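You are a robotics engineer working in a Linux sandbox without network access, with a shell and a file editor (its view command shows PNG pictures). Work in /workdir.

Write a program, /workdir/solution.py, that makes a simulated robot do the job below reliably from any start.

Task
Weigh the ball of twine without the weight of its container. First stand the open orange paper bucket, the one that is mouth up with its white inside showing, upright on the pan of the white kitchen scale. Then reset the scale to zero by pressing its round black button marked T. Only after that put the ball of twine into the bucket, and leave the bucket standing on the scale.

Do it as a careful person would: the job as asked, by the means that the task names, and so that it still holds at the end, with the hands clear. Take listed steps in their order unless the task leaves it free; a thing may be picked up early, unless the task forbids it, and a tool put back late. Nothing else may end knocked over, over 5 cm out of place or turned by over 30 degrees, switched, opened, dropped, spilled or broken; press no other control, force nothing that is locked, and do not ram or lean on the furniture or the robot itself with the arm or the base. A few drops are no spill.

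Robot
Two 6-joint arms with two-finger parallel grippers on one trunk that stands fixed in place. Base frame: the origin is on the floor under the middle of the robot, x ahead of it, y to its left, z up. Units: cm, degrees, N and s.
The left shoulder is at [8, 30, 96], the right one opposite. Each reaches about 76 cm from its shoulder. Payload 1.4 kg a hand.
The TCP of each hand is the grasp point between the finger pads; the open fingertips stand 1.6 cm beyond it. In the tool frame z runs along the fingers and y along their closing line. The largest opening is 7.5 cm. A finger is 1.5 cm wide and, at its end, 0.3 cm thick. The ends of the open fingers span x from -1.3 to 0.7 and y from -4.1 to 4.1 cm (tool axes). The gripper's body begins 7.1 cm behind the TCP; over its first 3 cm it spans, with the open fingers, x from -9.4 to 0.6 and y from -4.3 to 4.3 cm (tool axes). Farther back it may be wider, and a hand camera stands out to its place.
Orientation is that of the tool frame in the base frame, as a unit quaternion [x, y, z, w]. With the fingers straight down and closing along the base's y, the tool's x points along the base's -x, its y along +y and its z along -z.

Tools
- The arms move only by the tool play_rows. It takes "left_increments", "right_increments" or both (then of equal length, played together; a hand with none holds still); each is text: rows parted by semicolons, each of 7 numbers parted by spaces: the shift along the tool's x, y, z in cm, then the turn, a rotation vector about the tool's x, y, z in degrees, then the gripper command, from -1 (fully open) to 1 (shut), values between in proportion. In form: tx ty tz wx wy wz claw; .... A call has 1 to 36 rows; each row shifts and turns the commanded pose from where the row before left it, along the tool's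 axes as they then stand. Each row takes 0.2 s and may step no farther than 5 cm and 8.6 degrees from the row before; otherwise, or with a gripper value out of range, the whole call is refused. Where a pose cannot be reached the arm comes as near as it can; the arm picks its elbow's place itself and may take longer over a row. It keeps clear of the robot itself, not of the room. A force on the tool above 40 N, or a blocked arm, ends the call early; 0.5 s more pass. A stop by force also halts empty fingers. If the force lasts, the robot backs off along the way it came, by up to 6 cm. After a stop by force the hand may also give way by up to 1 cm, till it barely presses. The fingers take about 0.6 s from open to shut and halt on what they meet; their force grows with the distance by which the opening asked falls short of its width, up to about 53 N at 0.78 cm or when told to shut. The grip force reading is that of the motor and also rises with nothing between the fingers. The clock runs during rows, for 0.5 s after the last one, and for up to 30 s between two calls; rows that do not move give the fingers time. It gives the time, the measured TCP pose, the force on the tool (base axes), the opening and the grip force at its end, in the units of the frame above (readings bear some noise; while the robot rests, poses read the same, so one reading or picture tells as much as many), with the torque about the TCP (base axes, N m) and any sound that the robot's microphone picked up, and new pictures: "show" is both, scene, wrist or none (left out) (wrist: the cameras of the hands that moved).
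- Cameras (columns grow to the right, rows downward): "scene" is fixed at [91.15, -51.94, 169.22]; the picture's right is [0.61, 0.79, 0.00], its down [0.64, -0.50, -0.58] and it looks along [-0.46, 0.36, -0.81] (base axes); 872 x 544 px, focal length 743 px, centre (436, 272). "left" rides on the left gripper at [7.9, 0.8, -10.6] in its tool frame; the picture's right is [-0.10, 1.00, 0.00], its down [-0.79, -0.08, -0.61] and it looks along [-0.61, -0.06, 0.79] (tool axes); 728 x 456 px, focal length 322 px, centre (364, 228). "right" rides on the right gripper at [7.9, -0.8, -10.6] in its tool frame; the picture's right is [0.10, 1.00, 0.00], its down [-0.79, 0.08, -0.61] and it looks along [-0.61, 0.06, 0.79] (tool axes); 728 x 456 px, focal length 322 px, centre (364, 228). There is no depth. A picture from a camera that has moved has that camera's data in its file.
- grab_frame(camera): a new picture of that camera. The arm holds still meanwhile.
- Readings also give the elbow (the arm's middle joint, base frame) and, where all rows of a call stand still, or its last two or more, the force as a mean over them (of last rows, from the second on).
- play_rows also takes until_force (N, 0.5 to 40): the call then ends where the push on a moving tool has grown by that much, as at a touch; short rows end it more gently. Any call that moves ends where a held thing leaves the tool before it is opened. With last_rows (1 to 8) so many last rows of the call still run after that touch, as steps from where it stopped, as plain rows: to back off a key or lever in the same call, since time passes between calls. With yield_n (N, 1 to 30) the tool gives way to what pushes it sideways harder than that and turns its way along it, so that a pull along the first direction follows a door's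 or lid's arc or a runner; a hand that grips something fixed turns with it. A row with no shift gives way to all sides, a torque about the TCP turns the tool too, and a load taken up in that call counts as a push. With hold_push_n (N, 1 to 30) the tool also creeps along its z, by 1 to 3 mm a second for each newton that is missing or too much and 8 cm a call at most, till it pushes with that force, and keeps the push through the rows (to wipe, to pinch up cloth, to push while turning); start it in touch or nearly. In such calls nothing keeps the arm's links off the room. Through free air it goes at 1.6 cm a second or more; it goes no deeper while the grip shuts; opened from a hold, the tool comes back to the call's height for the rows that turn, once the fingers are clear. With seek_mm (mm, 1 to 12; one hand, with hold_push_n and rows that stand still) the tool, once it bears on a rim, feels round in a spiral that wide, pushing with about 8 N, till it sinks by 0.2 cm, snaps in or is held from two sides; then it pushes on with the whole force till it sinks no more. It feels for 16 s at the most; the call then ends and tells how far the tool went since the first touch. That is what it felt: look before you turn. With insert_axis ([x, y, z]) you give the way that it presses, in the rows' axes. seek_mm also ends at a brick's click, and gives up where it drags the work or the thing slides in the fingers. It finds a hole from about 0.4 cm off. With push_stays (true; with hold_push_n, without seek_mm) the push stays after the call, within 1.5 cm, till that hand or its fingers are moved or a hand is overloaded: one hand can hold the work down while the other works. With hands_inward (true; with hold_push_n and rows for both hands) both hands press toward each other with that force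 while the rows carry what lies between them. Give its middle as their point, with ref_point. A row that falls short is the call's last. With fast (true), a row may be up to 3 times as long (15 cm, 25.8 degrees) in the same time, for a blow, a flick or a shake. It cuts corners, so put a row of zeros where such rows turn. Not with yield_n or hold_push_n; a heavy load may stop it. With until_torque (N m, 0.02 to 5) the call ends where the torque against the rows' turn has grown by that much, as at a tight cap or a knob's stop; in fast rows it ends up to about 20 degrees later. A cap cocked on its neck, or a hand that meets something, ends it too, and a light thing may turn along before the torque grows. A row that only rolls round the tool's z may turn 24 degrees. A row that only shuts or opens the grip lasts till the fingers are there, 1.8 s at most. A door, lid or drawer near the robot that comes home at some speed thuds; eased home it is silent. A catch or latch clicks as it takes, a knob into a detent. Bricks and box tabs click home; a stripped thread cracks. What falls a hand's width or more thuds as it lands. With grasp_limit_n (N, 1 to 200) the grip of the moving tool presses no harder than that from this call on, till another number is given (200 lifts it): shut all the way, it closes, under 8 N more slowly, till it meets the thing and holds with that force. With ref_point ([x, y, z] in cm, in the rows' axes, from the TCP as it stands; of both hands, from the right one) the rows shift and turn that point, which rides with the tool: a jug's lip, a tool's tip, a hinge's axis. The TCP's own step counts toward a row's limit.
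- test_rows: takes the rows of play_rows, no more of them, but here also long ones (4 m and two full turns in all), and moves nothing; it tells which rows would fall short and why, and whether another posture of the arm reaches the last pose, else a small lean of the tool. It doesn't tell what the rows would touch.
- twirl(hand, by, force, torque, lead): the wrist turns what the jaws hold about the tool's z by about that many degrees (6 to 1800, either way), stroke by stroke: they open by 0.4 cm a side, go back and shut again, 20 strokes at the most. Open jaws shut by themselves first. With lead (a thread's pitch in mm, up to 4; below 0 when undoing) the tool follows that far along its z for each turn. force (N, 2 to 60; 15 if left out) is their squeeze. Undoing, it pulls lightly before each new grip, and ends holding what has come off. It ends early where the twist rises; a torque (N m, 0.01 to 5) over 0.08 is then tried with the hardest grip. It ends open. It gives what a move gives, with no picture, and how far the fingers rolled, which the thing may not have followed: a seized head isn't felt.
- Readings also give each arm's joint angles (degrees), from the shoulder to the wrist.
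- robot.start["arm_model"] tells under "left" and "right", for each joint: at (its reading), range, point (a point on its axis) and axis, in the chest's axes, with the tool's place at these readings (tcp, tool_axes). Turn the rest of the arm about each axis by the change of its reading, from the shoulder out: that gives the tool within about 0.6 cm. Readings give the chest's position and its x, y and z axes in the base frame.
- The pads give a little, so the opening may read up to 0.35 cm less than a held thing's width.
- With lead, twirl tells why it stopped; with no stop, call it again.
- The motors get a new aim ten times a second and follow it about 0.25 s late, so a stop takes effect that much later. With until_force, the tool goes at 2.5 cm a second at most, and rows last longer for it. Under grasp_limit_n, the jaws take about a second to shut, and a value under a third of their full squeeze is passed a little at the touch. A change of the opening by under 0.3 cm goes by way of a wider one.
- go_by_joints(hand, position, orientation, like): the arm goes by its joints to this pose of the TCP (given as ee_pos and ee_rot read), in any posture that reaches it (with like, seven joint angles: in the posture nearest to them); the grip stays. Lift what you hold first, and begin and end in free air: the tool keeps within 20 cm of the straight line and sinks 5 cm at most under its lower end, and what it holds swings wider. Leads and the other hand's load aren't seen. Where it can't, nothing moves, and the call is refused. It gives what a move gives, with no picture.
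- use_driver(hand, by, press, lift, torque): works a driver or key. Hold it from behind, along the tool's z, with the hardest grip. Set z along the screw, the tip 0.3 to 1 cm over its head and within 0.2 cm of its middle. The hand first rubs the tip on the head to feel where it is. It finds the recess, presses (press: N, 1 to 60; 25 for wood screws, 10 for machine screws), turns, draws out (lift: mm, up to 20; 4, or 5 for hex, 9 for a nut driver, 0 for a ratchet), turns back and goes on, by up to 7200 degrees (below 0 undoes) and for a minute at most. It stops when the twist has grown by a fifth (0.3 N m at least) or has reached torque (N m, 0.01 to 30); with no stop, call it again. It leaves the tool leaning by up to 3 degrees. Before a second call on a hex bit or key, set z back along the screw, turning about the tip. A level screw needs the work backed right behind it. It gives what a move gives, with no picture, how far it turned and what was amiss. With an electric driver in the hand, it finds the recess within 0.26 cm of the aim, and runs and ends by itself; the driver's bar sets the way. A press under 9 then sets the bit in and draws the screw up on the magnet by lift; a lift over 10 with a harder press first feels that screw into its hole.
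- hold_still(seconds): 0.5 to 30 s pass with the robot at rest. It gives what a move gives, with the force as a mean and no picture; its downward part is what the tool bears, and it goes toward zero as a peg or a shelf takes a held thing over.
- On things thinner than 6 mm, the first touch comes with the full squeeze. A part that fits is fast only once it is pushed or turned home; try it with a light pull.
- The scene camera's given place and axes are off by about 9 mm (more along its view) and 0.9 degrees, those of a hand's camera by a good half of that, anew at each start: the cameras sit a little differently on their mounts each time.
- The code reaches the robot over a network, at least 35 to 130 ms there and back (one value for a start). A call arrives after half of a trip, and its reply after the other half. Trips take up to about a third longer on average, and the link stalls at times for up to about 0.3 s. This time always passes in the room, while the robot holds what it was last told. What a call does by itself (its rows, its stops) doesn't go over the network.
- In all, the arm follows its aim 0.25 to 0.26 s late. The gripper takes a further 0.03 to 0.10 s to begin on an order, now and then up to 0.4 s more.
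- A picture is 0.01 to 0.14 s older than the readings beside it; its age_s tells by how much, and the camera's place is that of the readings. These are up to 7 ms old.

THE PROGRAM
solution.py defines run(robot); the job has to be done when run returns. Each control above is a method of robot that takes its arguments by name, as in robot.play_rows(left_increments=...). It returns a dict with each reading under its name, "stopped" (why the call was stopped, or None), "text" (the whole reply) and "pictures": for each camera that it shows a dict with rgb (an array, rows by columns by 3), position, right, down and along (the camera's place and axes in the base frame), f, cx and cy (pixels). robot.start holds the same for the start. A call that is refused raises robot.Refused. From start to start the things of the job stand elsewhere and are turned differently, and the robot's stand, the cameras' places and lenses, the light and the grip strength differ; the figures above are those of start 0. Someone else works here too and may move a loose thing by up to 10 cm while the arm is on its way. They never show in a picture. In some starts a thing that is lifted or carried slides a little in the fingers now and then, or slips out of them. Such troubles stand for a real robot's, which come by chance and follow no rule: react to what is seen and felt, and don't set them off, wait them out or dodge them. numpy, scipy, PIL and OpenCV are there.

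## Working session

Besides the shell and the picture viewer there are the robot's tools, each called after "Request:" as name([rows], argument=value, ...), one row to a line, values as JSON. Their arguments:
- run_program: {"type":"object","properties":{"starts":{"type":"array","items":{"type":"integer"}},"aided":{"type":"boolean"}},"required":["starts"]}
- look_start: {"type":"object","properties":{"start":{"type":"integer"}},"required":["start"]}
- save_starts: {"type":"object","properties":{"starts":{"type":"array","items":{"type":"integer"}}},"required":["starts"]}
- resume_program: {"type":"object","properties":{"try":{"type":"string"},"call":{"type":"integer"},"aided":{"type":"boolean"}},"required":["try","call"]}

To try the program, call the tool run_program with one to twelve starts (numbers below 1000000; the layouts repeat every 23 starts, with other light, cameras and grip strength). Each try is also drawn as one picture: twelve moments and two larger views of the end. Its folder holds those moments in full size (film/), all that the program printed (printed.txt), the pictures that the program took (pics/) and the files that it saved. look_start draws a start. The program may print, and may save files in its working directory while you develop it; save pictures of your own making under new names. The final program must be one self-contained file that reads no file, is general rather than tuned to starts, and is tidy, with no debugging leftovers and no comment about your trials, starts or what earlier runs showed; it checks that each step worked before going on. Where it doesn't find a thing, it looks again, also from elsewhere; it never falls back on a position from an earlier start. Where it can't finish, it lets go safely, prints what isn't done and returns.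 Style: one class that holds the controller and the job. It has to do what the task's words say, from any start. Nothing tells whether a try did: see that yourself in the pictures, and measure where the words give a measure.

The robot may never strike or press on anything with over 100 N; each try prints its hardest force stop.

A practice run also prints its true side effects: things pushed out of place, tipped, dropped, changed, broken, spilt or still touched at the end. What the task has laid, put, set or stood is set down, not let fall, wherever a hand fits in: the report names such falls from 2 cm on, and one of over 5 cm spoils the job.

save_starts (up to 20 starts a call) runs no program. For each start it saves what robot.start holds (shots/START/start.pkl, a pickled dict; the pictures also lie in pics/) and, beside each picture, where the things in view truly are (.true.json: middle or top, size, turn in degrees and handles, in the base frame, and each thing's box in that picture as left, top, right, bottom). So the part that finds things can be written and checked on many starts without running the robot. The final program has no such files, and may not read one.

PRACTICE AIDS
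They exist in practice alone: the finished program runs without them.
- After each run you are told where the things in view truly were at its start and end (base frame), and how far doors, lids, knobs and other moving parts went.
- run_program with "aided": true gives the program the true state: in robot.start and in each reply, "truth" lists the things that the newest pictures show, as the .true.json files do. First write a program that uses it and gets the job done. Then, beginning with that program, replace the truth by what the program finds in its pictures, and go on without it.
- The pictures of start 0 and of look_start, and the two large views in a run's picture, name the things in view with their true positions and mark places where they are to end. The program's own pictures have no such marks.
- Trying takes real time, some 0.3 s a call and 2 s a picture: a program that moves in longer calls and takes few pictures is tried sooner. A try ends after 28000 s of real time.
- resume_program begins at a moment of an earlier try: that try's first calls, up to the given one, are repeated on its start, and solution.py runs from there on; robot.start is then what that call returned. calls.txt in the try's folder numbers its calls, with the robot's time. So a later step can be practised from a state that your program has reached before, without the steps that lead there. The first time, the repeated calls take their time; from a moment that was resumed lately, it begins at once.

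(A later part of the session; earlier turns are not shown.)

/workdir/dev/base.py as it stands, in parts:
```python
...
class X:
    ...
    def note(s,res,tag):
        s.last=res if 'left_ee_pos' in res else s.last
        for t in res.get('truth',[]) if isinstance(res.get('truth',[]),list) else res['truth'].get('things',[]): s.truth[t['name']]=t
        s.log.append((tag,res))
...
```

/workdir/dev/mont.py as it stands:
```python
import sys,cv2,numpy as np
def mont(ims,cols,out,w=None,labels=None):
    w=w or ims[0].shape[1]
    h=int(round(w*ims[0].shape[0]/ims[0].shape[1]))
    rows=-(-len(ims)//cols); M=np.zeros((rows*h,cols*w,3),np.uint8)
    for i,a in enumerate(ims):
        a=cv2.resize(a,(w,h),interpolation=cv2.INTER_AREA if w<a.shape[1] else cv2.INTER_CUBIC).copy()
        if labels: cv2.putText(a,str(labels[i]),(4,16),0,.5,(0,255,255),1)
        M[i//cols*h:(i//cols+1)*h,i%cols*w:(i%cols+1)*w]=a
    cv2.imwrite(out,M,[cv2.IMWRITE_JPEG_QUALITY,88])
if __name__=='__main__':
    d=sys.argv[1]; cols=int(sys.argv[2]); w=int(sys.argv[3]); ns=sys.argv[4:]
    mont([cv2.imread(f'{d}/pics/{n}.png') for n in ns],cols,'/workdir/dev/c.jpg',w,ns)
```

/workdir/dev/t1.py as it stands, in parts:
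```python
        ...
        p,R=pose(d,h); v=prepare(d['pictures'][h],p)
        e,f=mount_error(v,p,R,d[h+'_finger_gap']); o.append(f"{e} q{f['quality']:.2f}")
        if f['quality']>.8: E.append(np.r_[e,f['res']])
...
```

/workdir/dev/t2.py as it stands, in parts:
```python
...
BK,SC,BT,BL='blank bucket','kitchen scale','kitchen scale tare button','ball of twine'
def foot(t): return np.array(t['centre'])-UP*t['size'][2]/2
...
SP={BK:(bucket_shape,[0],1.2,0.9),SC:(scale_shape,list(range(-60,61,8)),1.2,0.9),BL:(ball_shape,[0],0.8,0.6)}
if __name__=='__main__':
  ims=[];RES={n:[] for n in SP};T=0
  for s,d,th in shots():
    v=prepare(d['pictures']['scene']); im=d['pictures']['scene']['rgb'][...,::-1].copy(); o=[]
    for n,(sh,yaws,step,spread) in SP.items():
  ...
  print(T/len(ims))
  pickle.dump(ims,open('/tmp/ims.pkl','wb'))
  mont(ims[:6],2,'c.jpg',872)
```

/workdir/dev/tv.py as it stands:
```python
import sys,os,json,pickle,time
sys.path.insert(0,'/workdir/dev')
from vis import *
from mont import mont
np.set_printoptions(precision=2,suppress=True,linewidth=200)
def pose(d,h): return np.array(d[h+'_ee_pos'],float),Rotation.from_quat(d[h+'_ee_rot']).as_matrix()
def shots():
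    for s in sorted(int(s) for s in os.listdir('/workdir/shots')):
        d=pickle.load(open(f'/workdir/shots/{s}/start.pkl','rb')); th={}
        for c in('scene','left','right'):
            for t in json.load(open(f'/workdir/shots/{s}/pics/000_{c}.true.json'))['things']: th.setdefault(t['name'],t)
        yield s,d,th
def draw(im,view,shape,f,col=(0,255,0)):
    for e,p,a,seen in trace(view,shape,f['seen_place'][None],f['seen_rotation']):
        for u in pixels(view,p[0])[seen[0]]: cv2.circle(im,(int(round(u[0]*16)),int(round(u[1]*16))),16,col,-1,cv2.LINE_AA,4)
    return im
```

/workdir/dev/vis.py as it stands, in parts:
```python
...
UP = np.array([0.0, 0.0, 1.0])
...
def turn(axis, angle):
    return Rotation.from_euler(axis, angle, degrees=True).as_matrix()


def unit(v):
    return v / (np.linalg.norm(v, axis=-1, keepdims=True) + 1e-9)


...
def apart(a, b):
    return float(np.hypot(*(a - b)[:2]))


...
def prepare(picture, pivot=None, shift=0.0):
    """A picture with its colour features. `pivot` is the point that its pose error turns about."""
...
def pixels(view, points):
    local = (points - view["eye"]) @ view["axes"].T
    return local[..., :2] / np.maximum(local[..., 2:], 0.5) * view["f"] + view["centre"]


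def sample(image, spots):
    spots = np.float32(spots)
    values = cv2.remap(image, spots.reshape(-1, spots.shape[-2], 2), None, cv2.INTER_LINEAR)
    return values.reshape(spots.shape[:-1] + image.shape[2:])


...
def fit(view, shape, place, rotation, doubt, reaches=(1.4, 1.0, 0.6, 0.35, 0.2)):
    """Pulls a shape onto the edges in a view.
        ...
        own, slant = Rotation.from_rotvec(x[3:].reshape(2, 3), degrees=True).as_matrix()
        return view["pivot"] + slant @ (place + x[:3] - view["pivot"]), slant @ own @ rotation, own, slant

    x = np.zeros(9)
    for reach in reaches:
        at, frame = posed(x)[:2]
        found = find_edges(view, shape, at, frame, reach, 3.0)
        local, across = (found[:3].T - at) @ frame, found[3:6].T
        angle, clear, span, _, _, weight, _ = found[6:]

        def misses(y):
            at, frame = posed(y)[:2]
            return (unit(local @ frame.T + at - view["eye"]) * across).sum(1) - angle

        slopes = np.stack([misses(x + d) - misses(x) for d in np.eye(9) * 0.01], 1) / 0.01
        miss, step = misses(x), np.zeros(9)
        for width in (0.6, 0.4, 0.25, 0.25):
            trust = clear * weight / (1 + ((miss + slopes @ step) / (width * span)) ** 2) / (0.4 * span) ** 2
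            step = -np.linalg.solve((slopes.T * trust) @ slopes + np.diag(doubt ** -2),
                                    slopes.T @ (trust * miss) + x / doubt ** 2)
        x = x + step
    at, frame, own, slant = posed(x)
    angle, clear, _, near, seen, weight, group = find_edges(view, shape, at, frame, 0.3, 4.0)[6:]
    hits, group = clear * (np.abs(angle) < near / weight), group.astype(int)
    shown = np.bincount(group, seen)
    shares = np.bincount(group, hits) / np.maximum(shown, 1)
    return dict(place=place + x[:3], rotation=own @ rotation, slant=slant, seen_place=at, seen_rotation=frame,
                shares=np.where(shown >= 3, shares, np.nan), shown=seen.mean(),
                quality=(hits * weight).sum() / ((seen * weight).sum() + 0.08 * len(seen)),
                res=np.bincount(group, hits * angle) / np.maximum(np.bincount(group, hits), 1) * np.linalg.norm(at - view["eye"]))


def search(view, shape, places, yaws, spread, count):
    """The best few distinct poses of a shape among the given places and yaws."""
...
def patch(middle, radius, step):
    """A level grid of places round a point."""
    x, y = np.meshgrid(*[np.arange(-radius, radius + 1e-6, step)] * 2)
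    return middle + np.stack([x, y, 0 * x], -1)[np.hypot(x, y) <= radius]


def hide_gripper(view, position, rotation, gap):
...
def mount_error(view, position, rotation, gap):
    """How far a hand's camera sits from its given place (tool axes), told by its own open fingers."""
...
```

```bash
cd /workdir/dev && python3 - <<'EOF'
s=open('vis.py').read()
s=s.replace('''        angle, clear, span, _, _, weight, _ = found[6:]
''','''        angle, clear, span, _, _, weight, _ = found[6:]
        angle = angle + (unit(found[:3].T - view["eye"]) * across).sum(1)
''')
open('vis.py','w').write(s)
EOF
cat > t3.py <<'EOF'
# calibration: start near the truth, all logged pictures
from t2 import *
def frames():
    for r in sorted(os.listdir('/workdir/runs')):
        if not os.path.exists(f'/workdir/runs/{r}/log.pkl') or int(r[:3])>6: continue
        L=pickle.load(open(f'/workdir/runs/{r}/log.pkl','rb')); last=None; th={}
        for i,(tag,d) in enumerate(L):
            if 'left_ee_pos' in d: last=d
            for t in d.get('truth',[]): th[t['name']]=t
            for c,pic in d.get('pictures',{}).items(): yield r,i,tag,c,pic,last,dict(th)
def truepose(n,t):
    return foot(t),turn('z',t['yaw']+90 if n==SC else 0)
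if __name__=='__main__':
  ims=[];lab=[];RES={(n,k):[] for n in SP for k in(0,1)};cal={}
  for r,i,tag,c,pic,last,th in frames():
    if c=='scene': continue
    p,R=pose(last,c); gap=last[c+'_finger_gap']
    if gap>7.3:
        e,f=mount_error(prepare(pic,p),p,R,gap)
        if f['quality']>cal.get((r,c),(0,0))[0]: cal[r,c]=(f['quality'],e)
  print(cal)
  for r,i,tag,c,pic,last,th in frames():
    if c=='scene': continue
    p,R=pose(last,c); gap=last[c+'_finger_gap']
    v=hide_gripper(prepare(pic,p,R@cal[r,c][1]),p,R,gap); im=pic['rgb'][...,::-1].copy(); o=[]
    for n,(sh,yaws,step,spread) in SP.items():
        if n not in th: continue
        P,Q=truepose(n,th[n]); u=pixels(v,P+UP*th[n]['size'][2]*.7)
        if not(0<u[0]<728 and -20<u[1]<330): continue
        cs=search(v,sh,patch(P,5,.5),[th[n]['yaw']+90+k for k in(-6,0,6)] if n==SC else [0],.5,3)
        F=[fit(v,sh,a,b,[3,3,1,1,1,10,4,4,0]) for a,b in cs]
        if not F: o.append(n[:5]+' none'); continue
        f=max(F,key=lambda f:f['quality']); draw(im,v,sh,f)
        o.append(f"{n[:5]} {np.round(f['place']-P,1)} {Rotation.from_matrix(f['slant']).as_rotvec(degrees=True)[:2].round(1)} q{f['quality']:.2f}")
        if f['quality']>.55: RES[n,0].append(np.r_[f['res'],f['shares']])
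    print(len(ims),r[:3],i,tag,c[0],*o,sep=' | '); ims.append(im); lab.append(f'{len(lab)} {r[:3]} {tag}')
  for n in SP: print(n,np.nanmean(RES[n,0],0),np.nanstd(RES[n,0],0))
  pickle.dump((ims,lab),open('/tmp/ims.pkl','wb'))
EOF
time python3 t3.py
```

```text
{('003_start1', 'right'): (np.float64(0.9133139641617131), array([-0.22,  0.34,  0.46])), ('003_start1', 'left'): (np.float64(0.9259259259259259), array([-0.19,  0.19,  0.51])), ('004_start1', 'right'): (np.float64(0.9259259259259259), array([-0.37,  0.14,  0.56])), ('004_start1', 'left'): (np.float64(0.8702936744879163), array([-0.16,  0.2 ,  0.49])), ('005_start7', 'right'): (np.float64(0.9259259259259259), array([ 0.03,  0.14, -0.12])), ('005_start7', 'left'): (np.float64(0.9259259259259259), array([0.11, 0.46, 0.47])), ('006_start1', 'right'): (np.float64(0.832402875656804), array([-0.28,  0.32,  0.46])), ('006_start1', 'left'): (np.float64(0.8702936744879163), array([-0.16,  0.2 ,  0.49]))}
0 | 003 | 0 | start | r | kitch [ 0.8 -0.3 -0.4] [-1.7  2.8] q0.77
1 | 003 | 0 | start | l | kitch [ 0.1 -0.1 -0.3] [-1.  -0.3] q0.76 | ball  [-0.1 -0.  -0.2] [-0.7 -1. ] q0.92
2 | 003 | 3 | up | l | kitch [ 0.   0.  -0.1] [-1.1  0.2] q0.84 | ball  [-0.3 -0.2 -0.1] [-0.6 -0.6] q0.93
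3 | 003 | 7 | over | l | kitch [-0.  -0.  -0.2] [-1.3 -0.2] q0.87 | ball  [-0.1 -0.2 -0. ] [-0.9 -0.5] q0.93
4 | 003 | 8 | over | l | kitch [-0.  -0.1 -0.2] [-1.2 -0.1] q0.84 | ball  [-0.2 -0.1  0. ] [-1.2 -1. ] q0.91
5 | 003 | 9 | over | l | kitch [-0.  -0.1 -0.2] [-1.1 -0.4] q0.81 | ball  [-0.1 -0.1  0. ] [-1.3 -1.2] q0.89
6 | 003 | 13 |  | l | kitch [-0.  -0.1 -0.2] [-1.1 -0.3] q0.83 | ball  [-0.1 -0.1  0. ] [-1.  -1.2] q0.89
7 | 003 | 14 | probe | l | kitch [ 0.  -0.  -0.1] [-1.  -0.2] q0.77 | ball  [-0.1 -0.1  0. ] [-1.1 -1. ] q0.84
8 | 003 | 15 | up | l | kitch [-0.1  0.1 -0.1] [-1.3 -0. ] q0.89 | ball  [-0.1 -0.   0. ] [-0.7  0.3] q0.85
9 | 003 | 16 | scale | l | blank [-0.2 -0.1  0.3] [-1.2  0.6] q0.73 | kitch [ 0.1  0.1 -0.1] [-2.2  0.4] q0.67 | ball  [-0.  -0.3  0.1] [-0.9 -0.9] q0.65
10 | 003 | 17 | scale | l | blank [0.  0.  0.3] [-1.2  0.6] q0.72 | kitch [0.1 0.3 0.1] [-2.1  0.5] q0.67 | ball  [-0.  -0.   0.1] [-1.  -0.6] q0.65
11 | 003 | 19 | up | r | blank [-0.5 -0.3  0.4] [-2.2  3.2] q0.78 | kitch [ 0.7 -0.3 -0.3] [-1.6  2.8] q0.83
12 | 003 | 20 | bucket | r | blank [-0.4 -0.3  0.3] [-2.1  3.2] q0.79 | kitch [ 0.6 -0.3 -0.2] [-1.6  2.9] q0.81
13 | 003 | 21 | bucket | r | blank [ 0.2 -0.3  0.2] [-1.4  3.6] q0.74
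14 | 004 | 0 | start | r | kitch [ 0.9 -0.5 -0.4] [-1.7  2.8] q0.78
15 | 004 | 0 | start | l | kitch [ 0.1 -0.1 -0.3] [-1.  -0.3] q0.75 | ball  [-0.1 -0.  -0.1] [-0.7 -1. ] q0.92
16 | 004 | 3 | side | r | kitch [-1.3 -6.8  0.5] [2.4 1.9] q0.55 | ball  [-1.4 -3.   0.2] [-0.2 -0.5] q0.19
17 | 004 | 4 | side | r | ball  [ 1.8  0.5 -0.8] [-4.2  2.4] q0.88
18 | 004 | 6 | side | r | kitch [ 0.6 -0.9 -0. ] [-3.   3.5] q0.72 | ball  [-4.7  1.7  0.1] [-1.1 -0.6] q0.34
19 | 004 | 8 |  | r | kitch [ 0.6 -1.1  0.1] [-2.9  3.7] q0.69 | ball  [-0.9 -3.4  0.2] [-0.1 -0.3] q0.19
20 | 004 | 10 |  | r | kitch [ 0.6 -0.9 -0.1] [-2.9  3.6] q0.72 | ball  [-0.8 -3.4  0.2] [-0.1 -0.2] q0.19
21 | 004 | 21 | down0 | l | kitch [ 0.1  0.1 -0.3] [-1.  -0.1] q0.78 | ball  [-0.   0.1 -0.2] [-0.7 -1.3] q0.85
22 | 004 | 24 | lift | l | kitch [-0.  -0.  -0.1] [-1.1 -0.3] q0.81 | ball  [-0.1 -0.1  0.1] [-0.6  0.3] q0.87
23 | 004 | 27 | lift | l | kitch [ 0.   0.2 -0.1] [-1.1 -0.2] q0.86 | ball  [-0.2  0.1  0.2] [-1. -1.] q0.89
24 | 004 | 36 | down15 | l | kitch [ 0.1 -0.  -0.2] [-1.  0.] q0.78 | ball  [-0.  -0.1 -0.1] [-1.4 -1. ] q0.86
25 | 004 | 39 | lift | l | kitch [ 0.2 -0.1 -0. ] [-1.1 -0.2] q0.81 | ball  [-0.  -0.1  0.1] [-0.9 -0.6] q0.85
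26 | 004 | 42 | lift | l | kitch [ 0.1 -0.1 -0.1] [-1.2 -0.2] q0.85 | ball  [-0.3 -0.   0.2] [-1.4 -1.6] q0.82
27 | 004 | 51 | down30 | l | kitch [ 0.3  0.1 -0.2] [-0.9  0.3] q0.81 | ball  [-0.   0.  -0.1] [-0.9 -0. ] q0.85
28 | 004 | 54 | lift | l | kitch [0.1 0.  0.1] [-0.9 -0.2] q0.80 | ball  [-0.  -0.1  0.1] [-0.7 -0.4] q0.86
29 | 004 | 57 | lift | l | kitch [0.3 0.  0. ] [-1.  -0.1] q0.79 | ball  [-0.2  0.1  0.2] [-1.2 -1.9] q0.81
30 | 004 | 64 | down | l | kitch [0.2 0.2 0. ] [-1.   0.2] q0.70 | ball  [ 0.   0.1 -0.2] [-1.6 -1.1] q0.87
31 | 004 | 66 | down | l | kitch [ 0.4 -0.1 -0.2] [-1.2  0.3] q0.70 | ball  [-0.  -0.  -0.1] [-1.5 -2.8] q0.68
32 | 004 | 68 | lift | l | kitch [0.2 0.3 0.1] [-1.1 -0.2] q0.75 | ball  [-0.2  0.1  0.4] [-0.5 -5.1] q0.45
33 | 005 | 0 | start | r | kitch [ 1.4 -0.4 -0.4] [ 1.  -2.3] q0.82
34 | 005 | 0 | start | l | kitch [-0.2  0.2 -0.1] [-0.7  1.4] q0.88
35 | 005 | 1 | up | l | kitch [-0.3  0.1 -0.1] [-0.7  1.4] q0.91 | ball  [ 0.  -0.2 -0.6] [-0.2  0.7] q0.93
36 | 005 | 2 | up | r | kitch [ 1.3 -0.7 -0.2] [ 1. -2.] q0.87
37 | 005 | 3 | obs | l | blank [-0.4  0.1 -0.1] [0.5 1.1] q0.74 | kitch [-0.   0.3 -0.2] [-0.5  1.3] q0.88 | ball  [-0.1 -0.1 -0.5] [0.1 0.2] q0.79
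38 | 005 | 4 | lookb | r | blank [0.  0.  0.9] [ 2.  -1.9] q0.80 | kitch [0.8 0.  0.3] [ 2.5 -2.6] q0.84
39 | 005 | 5 | pre | r | blank [ 6.6  0.9 -0.9] [ 1.2 -5.5] q0.46
40 | 005 | 9 | in | r | blank [-4.  -0.8  0.6] [0.6 1.3] q0.11
41 | 005 | 10 | shut | r | blank [ 0.6 -0.2  0.2] [1.3 0.4] q0.29
42 | 005 | 11 | lift | r | blank [ 4.9  1.6 -0.8] [-0.8 -1.8] q0.39
43 | 005 | 12 | carry | r | blank [3.8 2.5 0. ] [-1.5 -0.4] q0.04
44 | 005 | 13 | carry | l | blank [-1.   3.6 -1.7] [-13.8  -1.2] q0.77 | kitch [-0.   0.5 -0.3] [-0.8  1.1] q0.69 | ball  [-0.1 -0.1 -0.4] [0.2 0.4] q0.82
45 | 005 | 14 | align | r | blank [-4.7  0.4 -0.2] [-0.1 -0.8] q0.12
46 | 005 | 15 | down | r | blank [ 1.7  2.2 -0.6] [-5.3 -1.8] q0.30
47 | 005 | 16 | open | r | blank [-0.9  0.5  1.2] [ 1.4 -1.6] q0.57
48 | 005 | 17 | out | r
49 | 005 | 18 | placed | l | blank [-0.2  0.2 -0. ] [0.2 1.4] q0.81 | kitch [-0.2  0.5 -0.3] [-0.8  0.7] q0.67 | ball  [-0.1 -0.1 -0.4] [0.3 0.5] q0.82
50 | 005 | 19 | hover | r | blank [-0.7 -0.3 -0.8] [1.2 2.3] q0.79 | kitch [-1.3  0.6 -1.1] [-0.5 -0.6] q0.62
51 | 005 | 20 | hover | r | blank [-0.2  0.7  1. ] [ 3.5 -2. ] q0.82 | kitch [0.3 0.8 1. ] [ 3.5 -1.7] q0.59
52 | 005 | 24 | hover | r | kitch [0.1 0.8 1.4] [1.7 4.6] q0.48
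53 | 005 | 27 | press | r | kitch [0.  1.  1.2] [2.9 1.9] q0.53
54 | 005 | 29 | press | r | kitch [0.1 1.  0.9] [ 3.  -0.9] q0.62
55 | 005 | 31 | off | r | blank [0.2 0.2 1.2] [ 3.4 -2. ] q0.85 | kitch [0.7 0.3 1.2] [ 3.7 -1.1] q0.70
56 | 005 | 32 | tared | l | blank [-0.3  0.2 -0. ] [0.3 1.4] q0.82 | kitch [-0.2  0.5 -0.3] [-0.9  0.7] q0.69 | ball  [-0.2  0.2 -0.5] [-0.3 -0.1] q0.85
57 | 005 | 34 | lookball | l | blank [-0.6  0.3 -0. ] [-0.   1.2] q0.85 | kitch [-0.1  0.1 -0.3] [-0.3  1.3] q0.73 | ball  [-0.1 -0.1 -0.6] [-0.2  0.3] q0.93
58 | 005 | 35 | over | l | ball  [-0.2 -0.2 -0.4] [-0.4 -0.7] q0.83
59 | 005 | 38 | over | l | ball  [-0.2 -0.2 -0.3] [-0.1 -1.3] q0.81
60 | 005 | 39 | in | l | ball  [-0.2 -0.1 -0.4] [-1.1 -1.7] q0.86
61 | 005 | 41 | lift | l | ball  [-0.1  0.1 -0.2] [-0.3 -1. ] q0.81
62 | 005 | 42 | raise | l | ball  [-2.6  0.6 -0.4] [-0.9 -0.5] q0.33
63 | 005 | 43 | carry | l | ball  [ 0.3 -0.3 -0.5] [ 2.  -1.6] q0.54
64 | 005 | 44 | lower | l | blank [ 0.2  0.  -0.7] [0.7 2.5] q0.69 | ball  [-0.5 -3.   1. ] [-1.2 -0.3] q0.13
65 | 005 | 50 | release | l | blank [ 0.1  0.1 -0.4] [1.2 2.9] q0.49 | ball  [-5.9 -1.7 -0.9] [-0.9 -0.1] q0.14
66 | 005 | 51 | out | l
67 | 005 | 52 | obs | l | blank [-0.4  0.3  0. ] [0.2 1.6] q0.79 | kitch [ 0.1  0.3 -0.2] [-0.2  1.6] q0.66 | ball  [-1.2  0.4  1.1] [1.1 2.8] q0.50
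68 | 006 | 0 | start | r | kitch [ 0.9 -0.2 -0.4] [-1.6  2.7] q0.77
69 | 006 | 0 | start | l | kitch [ 0.1 -0.1 -0.3] [-1.  -0.3] q0.75 | ball  [-0.1 -0.  -0.1] [-0.7 -1. ] q0.92
70 | 006 | 3 | pre | r | blank [ 0.1  0.2 -0.2] [-1.5  2.5] q0.71
71 | 006 | 7 | lift | r | blank [ 0.5  0.  -0.4] [-1.1  4.5] q0.75
72 | 006 | 12 | pre | r | blank [-0.5  0.4 -0. ] [-0.6  3.6] q0.56
73 | 006 | 15 | lift | r | blank [ 1.2  0.2 -0. ] [-5.   5.6] q0.69
74 | 006 | 20 | pre | r | blank [ 0.5 -0.3 -0.8] [-0.7  1.9] q0.70
75 | 006 | 24 | lift | r | blank [ 6.2 -1.5  0.1] [-2.8  0.4] q0.51
76 | 006 | 29 | pre | r | blank [ 0.2  0.2 -0.5] [-1.1  2.3] q0.62
77 | 006 | 33 | lift | r | blank [-0.6  3.4 -0.4] [-1.   3.3] q0.61
78 | 006 | 38 | pre | r
79 | 006 | 41 | lift | r | blank [ 2.3 -1.6 -0.8] [1.2 2.6] q0.58
80 | 006 | 46 | pre | r | blank [-1.3 -1.   0.1] [-2.5  4.8] q0.56 | kitch [ 1.   0.2 -0.9] [-0.4  3.2] q0.85 | ball  [ 1.5  2.7 -0.4] [-1.6  2.5] q0.79
81 | 006 | 50 | lift | r | blank [ 0.1 -0.2 -0.8] [-0.3  5. ] q0.65 | kitch [ 1.1  0.1 -0.9] [-0.5  2.9] q0.88 | ball  [ 1.9  2.5 -0.4] [-1.7  2.8] q0.77
82 | 006 | 55 | pre | r | blank [ 0.1 -0.4 -0.2] [-2.1  4. ] q0.57
83 | 006 | 59 | lift | r | blank [ 0.  -0.5 -0.2] [-1.   4.1] q0.71
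84 | 006 | 64 | pre | r | blank [-0.3  0.5  0.1] [-0.7  1.2] q0.34
85 | 006 | 68 | lift | r
blank bucket [-0.   -0.01  0.04 -0.07  0.05  0.82  0.92  0.73  0.98  0.86] [0.03 0.01 0.04 0.08 0.05 0.16 0.09 0.16 0.06 0.22]
kitchen scale [-0.   -0.    0.02  0.85  0.9   0.96] [0.01 0.02 0.02 0.15 0.12 0.08]
ball of twine [ 0.01 -0.04  0.97  0.81] [0.01 0.04 0.08 0.18]
real	0m38.860s
user	0m37.458s
sys	0m0.956s
```

```bash
cd /workdir/dev && cat > sh.py <<'EOF'
import sys,pickle
from mont import mont
d=pickle.load(open('/tmp/ims.pkl','rb')); ims,lab=d if isinstance(d,tuple) else (d,list(range(len(d))))
k=[int(a) for a in sys.argv[3:]]
mont([ims[i] for i in k],int(sys.argv[1]),'/workdir/dev/c.jpg',int(sys.argv[2]),[lab[i] for i in k])
EOF
python3 sh.py 3 600 37 38 39 40 42 44 47 49 50 51 53 55
```

```text
(no output)
```

View /workdir/dev/c.jpg

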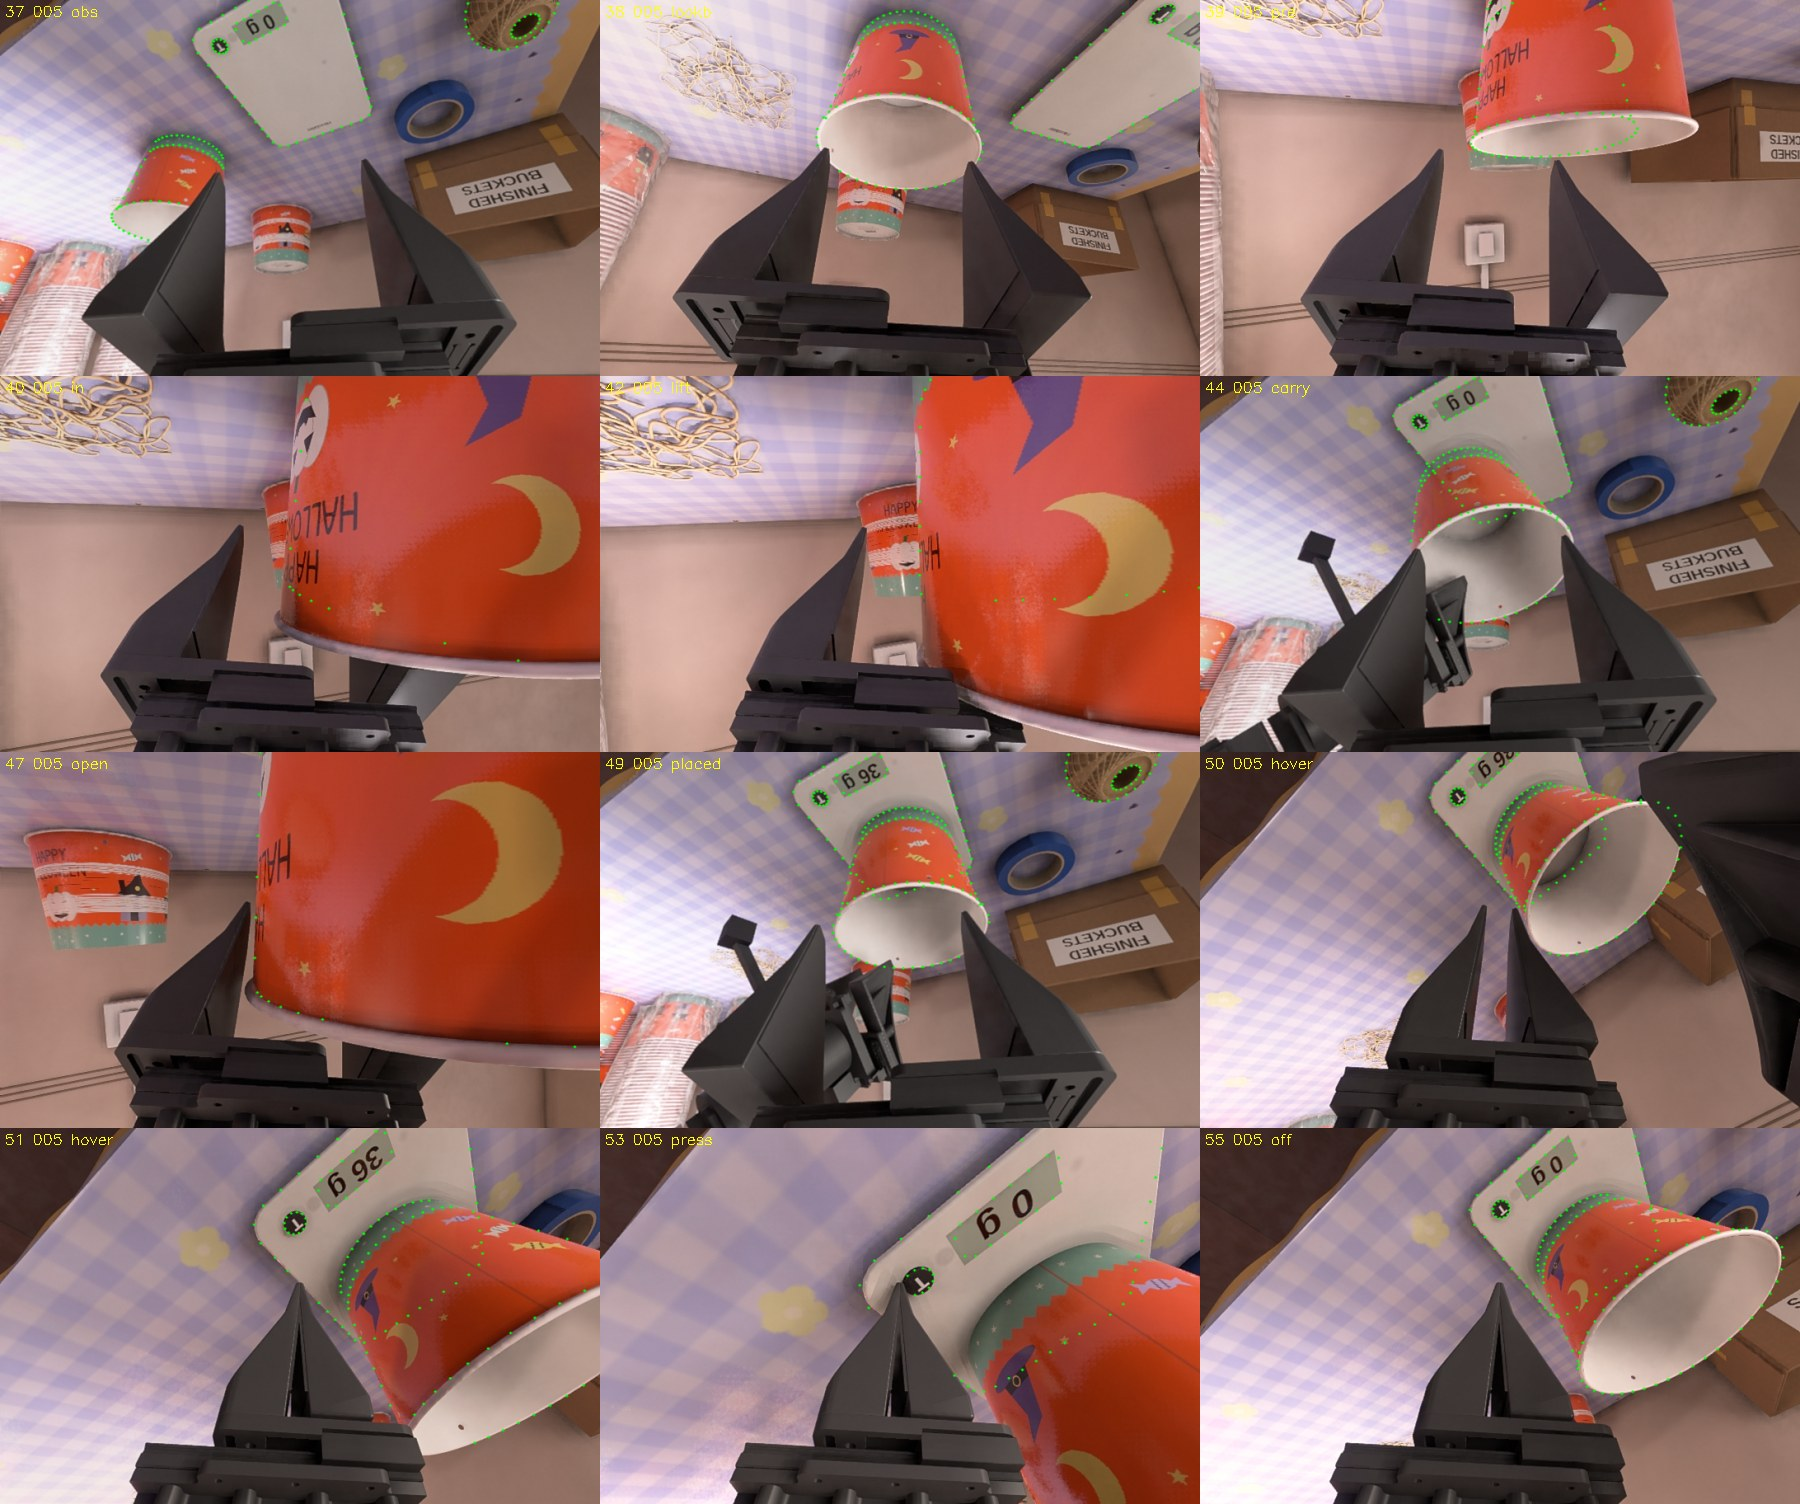

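```bash
cd /workdir/dev && python3 sh.py 3 600 58 59 61 62 63 64 65 66 67 70 72 74 && python3 - <<'EOF'
from t2 import *
L=np.array([6,30,0]);Rr=np.array([6,-30,0])
for s,d,th in shots():
    if s>22: break
    K,S,B=[foot(th[n]) for n in(BK,SC,BL)]
    print(s,'K',K[:2],'S',S[:2],'yaw',round((th[SC]['yaw']+90+180)%360-180),'B',B[:2],'rK %.0f rS_R %.0f rS_L %.0f rB_L %.0f rB_R %.0f dBS %.0f dKS %.0f'%(apart(K,Rr),apart(S,Rr),apart(S,L),apart(B,L),apart(B,Rr),apart(B,S),apart(K,S)),np.round(d['right_ee_pos']),np.round(d['left_ee_pos']))
for r in('005_start7','006_start1'):
    Lg=pickle.load(open(f'/workdir/runs/{r}/log.pkl','rb'))
    for tag,d in Lg[:9]:
        print(r,tag,d.get('t'),d.get('right_ee_pos'),[t['centre'] for t in d.get('truth',[]) if t['name']==BK])
EOF
```

```text
0 K [ 47.  -35.7] S [55.7 -1.7] yaw -16 B [46.9 23.9] rK 41 rS_R 57 rS_L 59 rB_L 41 rB_R 68 dBS 27 dKS 35 [ 27. -58.  89.] [40. 30. 88.]
1 K [ 56.3 -23.5] S [50.1  5. ] yaw 0 B [44.9 26.3] rK 51 rS_R 56 rS_L 51 rB_L 39 rB_R 68 dBS 22 dKS 29 [ 39. -30.  88.] [40. 30. 89.]
4 K [ 53.3 -34.7] S [49.3 -6.9] yaw 10 B [41.6 13.5] rK 48 rS_R 49 rS_L 57 rB_L 39 rB_R 56 dBS 22 dKS 28 [ 25. -60.  89.] [40. 30. 89.]
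5 K [ 65.2 -28.8] S [60.   0.9] yaw 0 B [48.5 29.6] rK 59 rS_R 62 rS_L 61 rB_L 43 rB_R 73 dBS 31 dKS 30 [ 40. -30.  88.] [40. 30. 89.]
6 K [ 56.6 -23.6] S [47.   2.8] yaw -22 B [42.9 25.9] rK 51 rS_R 53 rS_L 49 rB_L 37 rB_R 67 dBS 23 dKS 28 [ 40. -30.  88.] [40. 30. 88.]
7 K [ 67.3 -17.2] S [60.   9.5] yaw 0 B [60.4 33.5] rK 63 rS_R 67 rS_L 58 rB_L 55 rB_R 84 dBS 24 dKS 28 [ 40. -30.  88.] [40. 30. 89.]
8 K [ 56.  -15.9] S [40.2  8.6] yaw -6 B [42.7 38.7] rK 52 rS_R 52 rS_L 40 rB_L 38 rB_R 78 dBS 30 dKS 29 [ 40. -30.  88.] [40. 30. 89.]
9 K [ 56.3 -32.4] S [50.7 -5. ] yaw 0 B [48.9 19.6] rK 50 rS_R 51 rS_L 57 rB_L 44 rB_R 66 dBS 25 dKS 28 [ 27. -59.  89.] [40. 30. 89.]
10 K [ 65.4 -17.4] S [50.  17.4] yaw 17 B [39.5 36.6] rK 61 rS_R 65 rS_L 46 rB_L 34 rB_R 75 dBS 22 dKS 38 [ 40. -30.  88.] [40. 30. 89.]
11 K [ 50.3 -33.7] S [51.9 -2.9] yaw 21 B [49.5 26.8] rK 44 rS_R 53 rS_L 56 rB_L 44 rB_R 72 dBS 30 dKS 31 [ 27. -58.  89.] [40. 30. 89.]
12 K [ 51.7 -29.5] S [53.1 -7.9] yaw -4 B [44.6 12.4] rK 46 rS_R 52 rS_L 60 rB_L 42 rB_R 57 dBS 22 dKS 22 [ 26. -59.  88.] [40. 30. 89.]
13 K [ 55.2 -31.8] S [48.2 -2.4] yaw -15 B [48.7 16.5] rK 49 rS_R 50 rS_L 53 rB_L 45 rB_R 63 dBS 19 dKS 30 [ 27. -58.  89.] [40. 30. 89.]
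14 K [ 44.8 -28.7] S [43.1  1.8] yaw 4 B [42.2 30. ] rK 39 rS_R 49 rS_L 47 rB_L 36 rB_R 70 dBS 28 dKS 31 [ 40. -30.  89.] [40. 30. 89.]
15 K [ 51.4 -24.3] S [46.3  0. ] yaw 0 B [37.9 21.7] rK 46 rS_R 50 rS_L 50 rB_L 33 rB_R 61 dBS 23 dKS 25 [ 31. -30.  88.] [40. 30. 89.]
16 K [ 55.7 -23.9] S [50.7  0. ] yaw 0 B [48.9 27.5] rK 50 rS_R 54 rS_L 54 rB_L 43 rB_R 72 dBS 28 dKS 24 [ 40. -30.  88.] [40. 30. 88.]
17 K [ 58.5 -33.2] S [55.1 -7.7] yaw -24 B [50.3 17.8] rK 53 rS_R 54 rS_L 62 rB_L 46 rB_R 65 dBS 26 dKS 26 [ 27. -58.  89.] [40. 30. 89.]
18 K [ 61.1 -19.9] S [55.   3.9] yaw 0 B [42.  23.6] rK 56 rS_R 60 rS_L 56 rB_L 37 rB_R 65 dBS 24 dKS 25 [ 40. -30.  88.] [40. 30. 89.]
19 K [ 54.7 -22. ] S [44.1  5. ] yaw 0 B [42.3 37.8] rK 49 rS_R 52 rS_L 46 rB_L 37 rB_R 77 dBS 33 dKS 29 [ 40. -30.  88.] [40. 30. 89.]
20 K [ 67.3 -17.8] S [55.1  7.2] yaw -7 B [47.8 35.1] rK 63 rS_R 62 rS_L 54 rB_L 42 rB_R 77 dBS 29 dKS 28 [ 40. -30.  88.] [40. 30. 88.]
21 K [ 49.5 -38.2] S [ 55.2 -12.2] yaw 18 B [51.9 21.5] rK 44 rS_R 52 rS_L 65 rB_L 47 rB_R 69 dBS 34 dKS 27 [ 24. -60.  89.] [40. 30. 88.]
22 K [ 47.2 -20.1] S [51.8  5. ] yaw 0 B [41.9 25.4] rK 42 rS_R 58 rS_L 52 rB_L 36 rB_R 66 dBS 23 dKS 26 [ 31. -30.  88.] [40. 30. 89.]
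005_start7 start 0.0 [39.87, -30.0, 88.47] [[67.3, -17.2, 82.2]]
005_start7 up 1.3 [39.88, -30.01, 88.47] [[67.3, -17.2, 82.2]]
005_start7 up 2.5 [39.7, -30.06, 96.99] [[67.3, -17.2, 82.2]]
005_start7 obs 4.6 [39.71, -30.07, 97.01] [[67.3, -17.2, 82.2]]
005_start7 lookb 6.8 [55.01, -20.13, 99.67] [[67.3, -17.2, 82.2]]
005_start7 pre 9.0 [68.65, -25.07, 93.88] [[76.1, -16.2, 82.2]]
005_start7 pre 10.3 [74.3, -24.65, 94.78] [[76.1, -16.2, 82.2]]
005_start7 in 11.7 [73.81, -24.56, 86.31] [[74.8, -16.8, 83.3]]
005_start7 corr 12.6 [75.85, -24.5, 90.1] [[73.8, -17.1, 82.2]]
006_start1 start 0.0 [39.39, -29.98, 88.42] [[56.3, -23.5, 82.2]]
006_start1 up 1.2 [39.43, -29.98, 96.9] [[56.3, -23.5, 82.2]]
006_start1 pre 3.2 [56.98, -31.49, 94.06] [[56.3, -23.5, 82.2]]
006_start1 pre 4.0 [57.18, -31.49, 94.03] [[56.3, -23.5, 82.2]]
006_start1 in 5.6 [57.42, -31.51, 87.76] [[56.3, -23.5, 82.2]]
006_start1 corr 6.3 [57.44, -31.62, 87.22] [[56.3, -23.5, 82.2]]
006_start1 shut 10.8 [57.36, -31.63, 86.91] [[56.1, -23.7, 82.2]]
006_start1 lift 12.7 [57.15, -31.64, 91.04] [[55.8, -23.7, 86.2]]
006_start1 down 14.6 [57.48, -31.69, 87.37] [[56.3, -23.8, 82.5]]
```

View /workdir/dev/c.jpg

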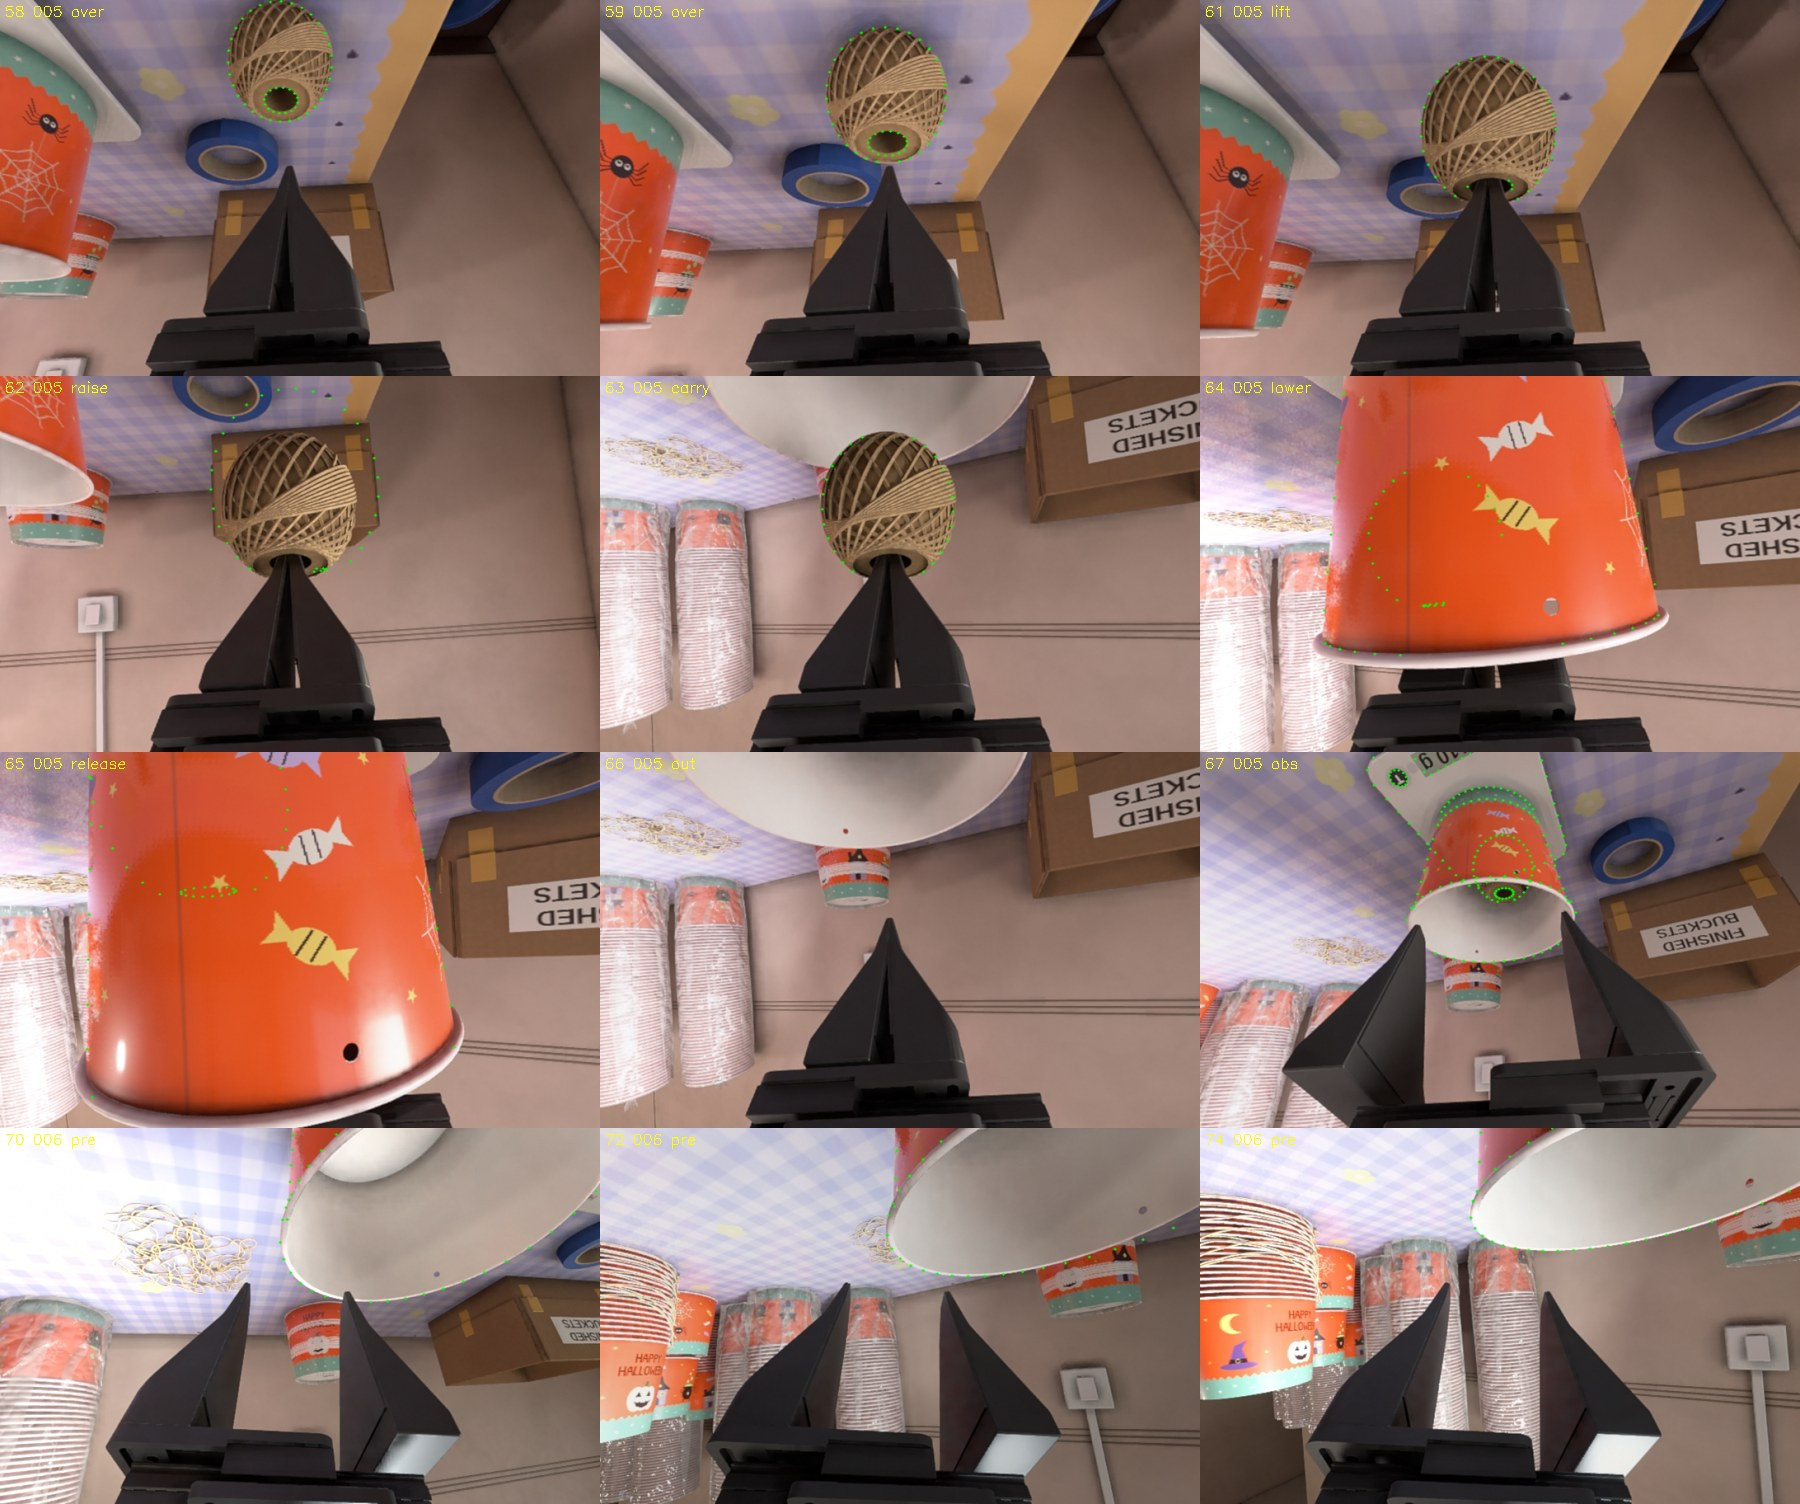

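```bash
cd /workdir/dev && cat > t4.py <<'EOF'
from t3 import *
out=[];lab=[]
for r,i,tag,c,pic,last,th in frames():
    if c=='scene' or r[:3] not in('005','003') or SC not in th: continue
    p,R=pose(last,c); gap=last[c+'_finger_gap']
    v=hide_gripper(prepare(pic,p),p,R,gap)
    P,Q=truepose(SC,th[SC]); u=pixels(v,P+Q@DISPLAY)
    if not(0<u[0]<728 and -20<u[1]<330): continue
    cs=search(v,scale_shape,patch(P,5,.5),[th[SC]['yaw']+90+k for k in(-6,0,6)],.5,2)
    F=[fit(v,scale_shape,a,b,[3,3,1,1,1,10,4,4,0]) for a,b in cs]
    if not F: continue
    f=max(F,key=lambda f:f['quality'])
    if f['quality']<.45: continue
    y,x=np.meshgrid(np.linspace(3.5,-7,210),np.linspace(1.75,-1.75,70))
    pts=(DISPLAY+np.stack([x,y,0*x],-1))@f['seen_rotation'].T+f['seen_place']
    out.append(sample(pic['rgb'][...,::-1].copy(),pixels(v,pts))); lab.append(f"{r[:3]} {i} {np.linalg.norm(v['eye']-P-Q@DISPLAY):.0f}")
mont(out,5,'c.jpg',336,lab)
EOF
python3 t4.py; python3 t2.py > /tmp/t2.txt; cut -c1-130 /tmp/t2.txt | sed -e 's/\[[^]]*\] q/q/g' | paste - - | cut -c1-200; python3 t4.py
```

```text
0 | q0.73/0.21 | q0.90/0.29 | q0.93/0.38	1 | q0.77/0.23 | q0.90/0.31 | q0.69/0.26
4 | q0.79/0.21 | q0.72/0.28 | q0.88/0.33 BAD	5 | q0.82/0.35 | q0.93/0.17 | q0.90/0.39
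6 | q0.34/0.31 BAD | q0.93/0.30 | q0.93/0.41	7 | q0.79/0.24 | q0.79/0.33 | q0.86/0.20
8 | q0.82/0.48 | q0.67/0.45 | q0.92/0.45	9 | q0.83/0.32 | q0.64/0.42 | q0.91/0.34 BAD
10 | q0.81/0.35 | q0.91/0.29 | q0.71/0.31	11 | q0.66/0.38 | q0.75/0.37 | q0.93/0.34
12 | q0.80/0.45 | q0.92/0.32 | q0.90/0.32	13 | q0.78/0.38 | q0.93/0.28 | q0.93/0.21
14 | q0.74/0.32 | q0.87/0.31 | q0.58/0.37	15 | q0.75/0.25 | q0.52/0.36 | q0.92/0.28
16 | q0.84/0.36 | q0.91/0.55 | q0.93/0.30	17 | q0.76/0.35 | q0.93/0.31 | q0.93/0.36
18 | q0.30/0.26 BAD | q0.93/0.28 | q0.93/0.38	19 | q0.60/0.37 | q0.75/0.41 | q0.92/0.45
20 | q0.76/0.39 | q0.92/0.35 | q0.75/0.44	21 | q0.69/0.37 | q0.84/0.35 | q0.89/0.40
22 | q0.54/0.24 | q0.92/0.40 | q0.93/0.40	23 | q0.74/0.18 | q0.91/0.29 | q0.93/0.34 BAD
24 | q0.27/0.25 BAD | q0.93/0.39 | q0.79/0.38	27 | q0.66/0.22 | q0.88/0.42 | q0.83/0.25
28 | q0.65/0.24 | q0.93/0.31 | q0.81/0.50	29 | q0.73/0.30 | q0.93/0.31 | q0.71/0.31
30 | q0.72/0.22 | q0.93/0.38 | q0.93/0.31	31 | q0.78/0.20 | q0.81/0.28 | q0.79/0.36
32 | q0.68/0.28 | q0.91/0.41 | q0.93/0.44	33 | q0.85/0.40 | q0.91/0.34 | q0.81/0.37
34 | q0.82/0.24 | q0.63/0.40 | q0.88/0.37	35 | q0.80/0.37 | q0.93/0.41 | q0.93/0.31
36 | q0.80/0.43 | q0.91/0.38 | q0.93/0.44	37 | q0.76/0.38 | q0.91/0.35 | q0.84/0.51
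38 | q0.73/0.33 | q0.79/0.33 | q0.92/0.40	39 | q0.78/0.31 | q0.92/0.31 | q0.93/0.60
blank bucket [-0.01 -0.02  0.07 -0.1   0.17  0.83  0.85  0.67  0.96  0.84 -0.    0.13  0.77] [0.01 0.01 0.05 0.06 0.06 0.05 0.17 0	kitchen scale [ 0.01 -0.01  0.05  0.91  0.9   0.98 -0.26  0.3   0.41]
ball of twine [-0.01 -0.09  0.91  0.98 -0.38  0.69 -0.92] [0.03 0.02 0.12 0.1  1.15 1.52 0.71]	7.59728506538603
```

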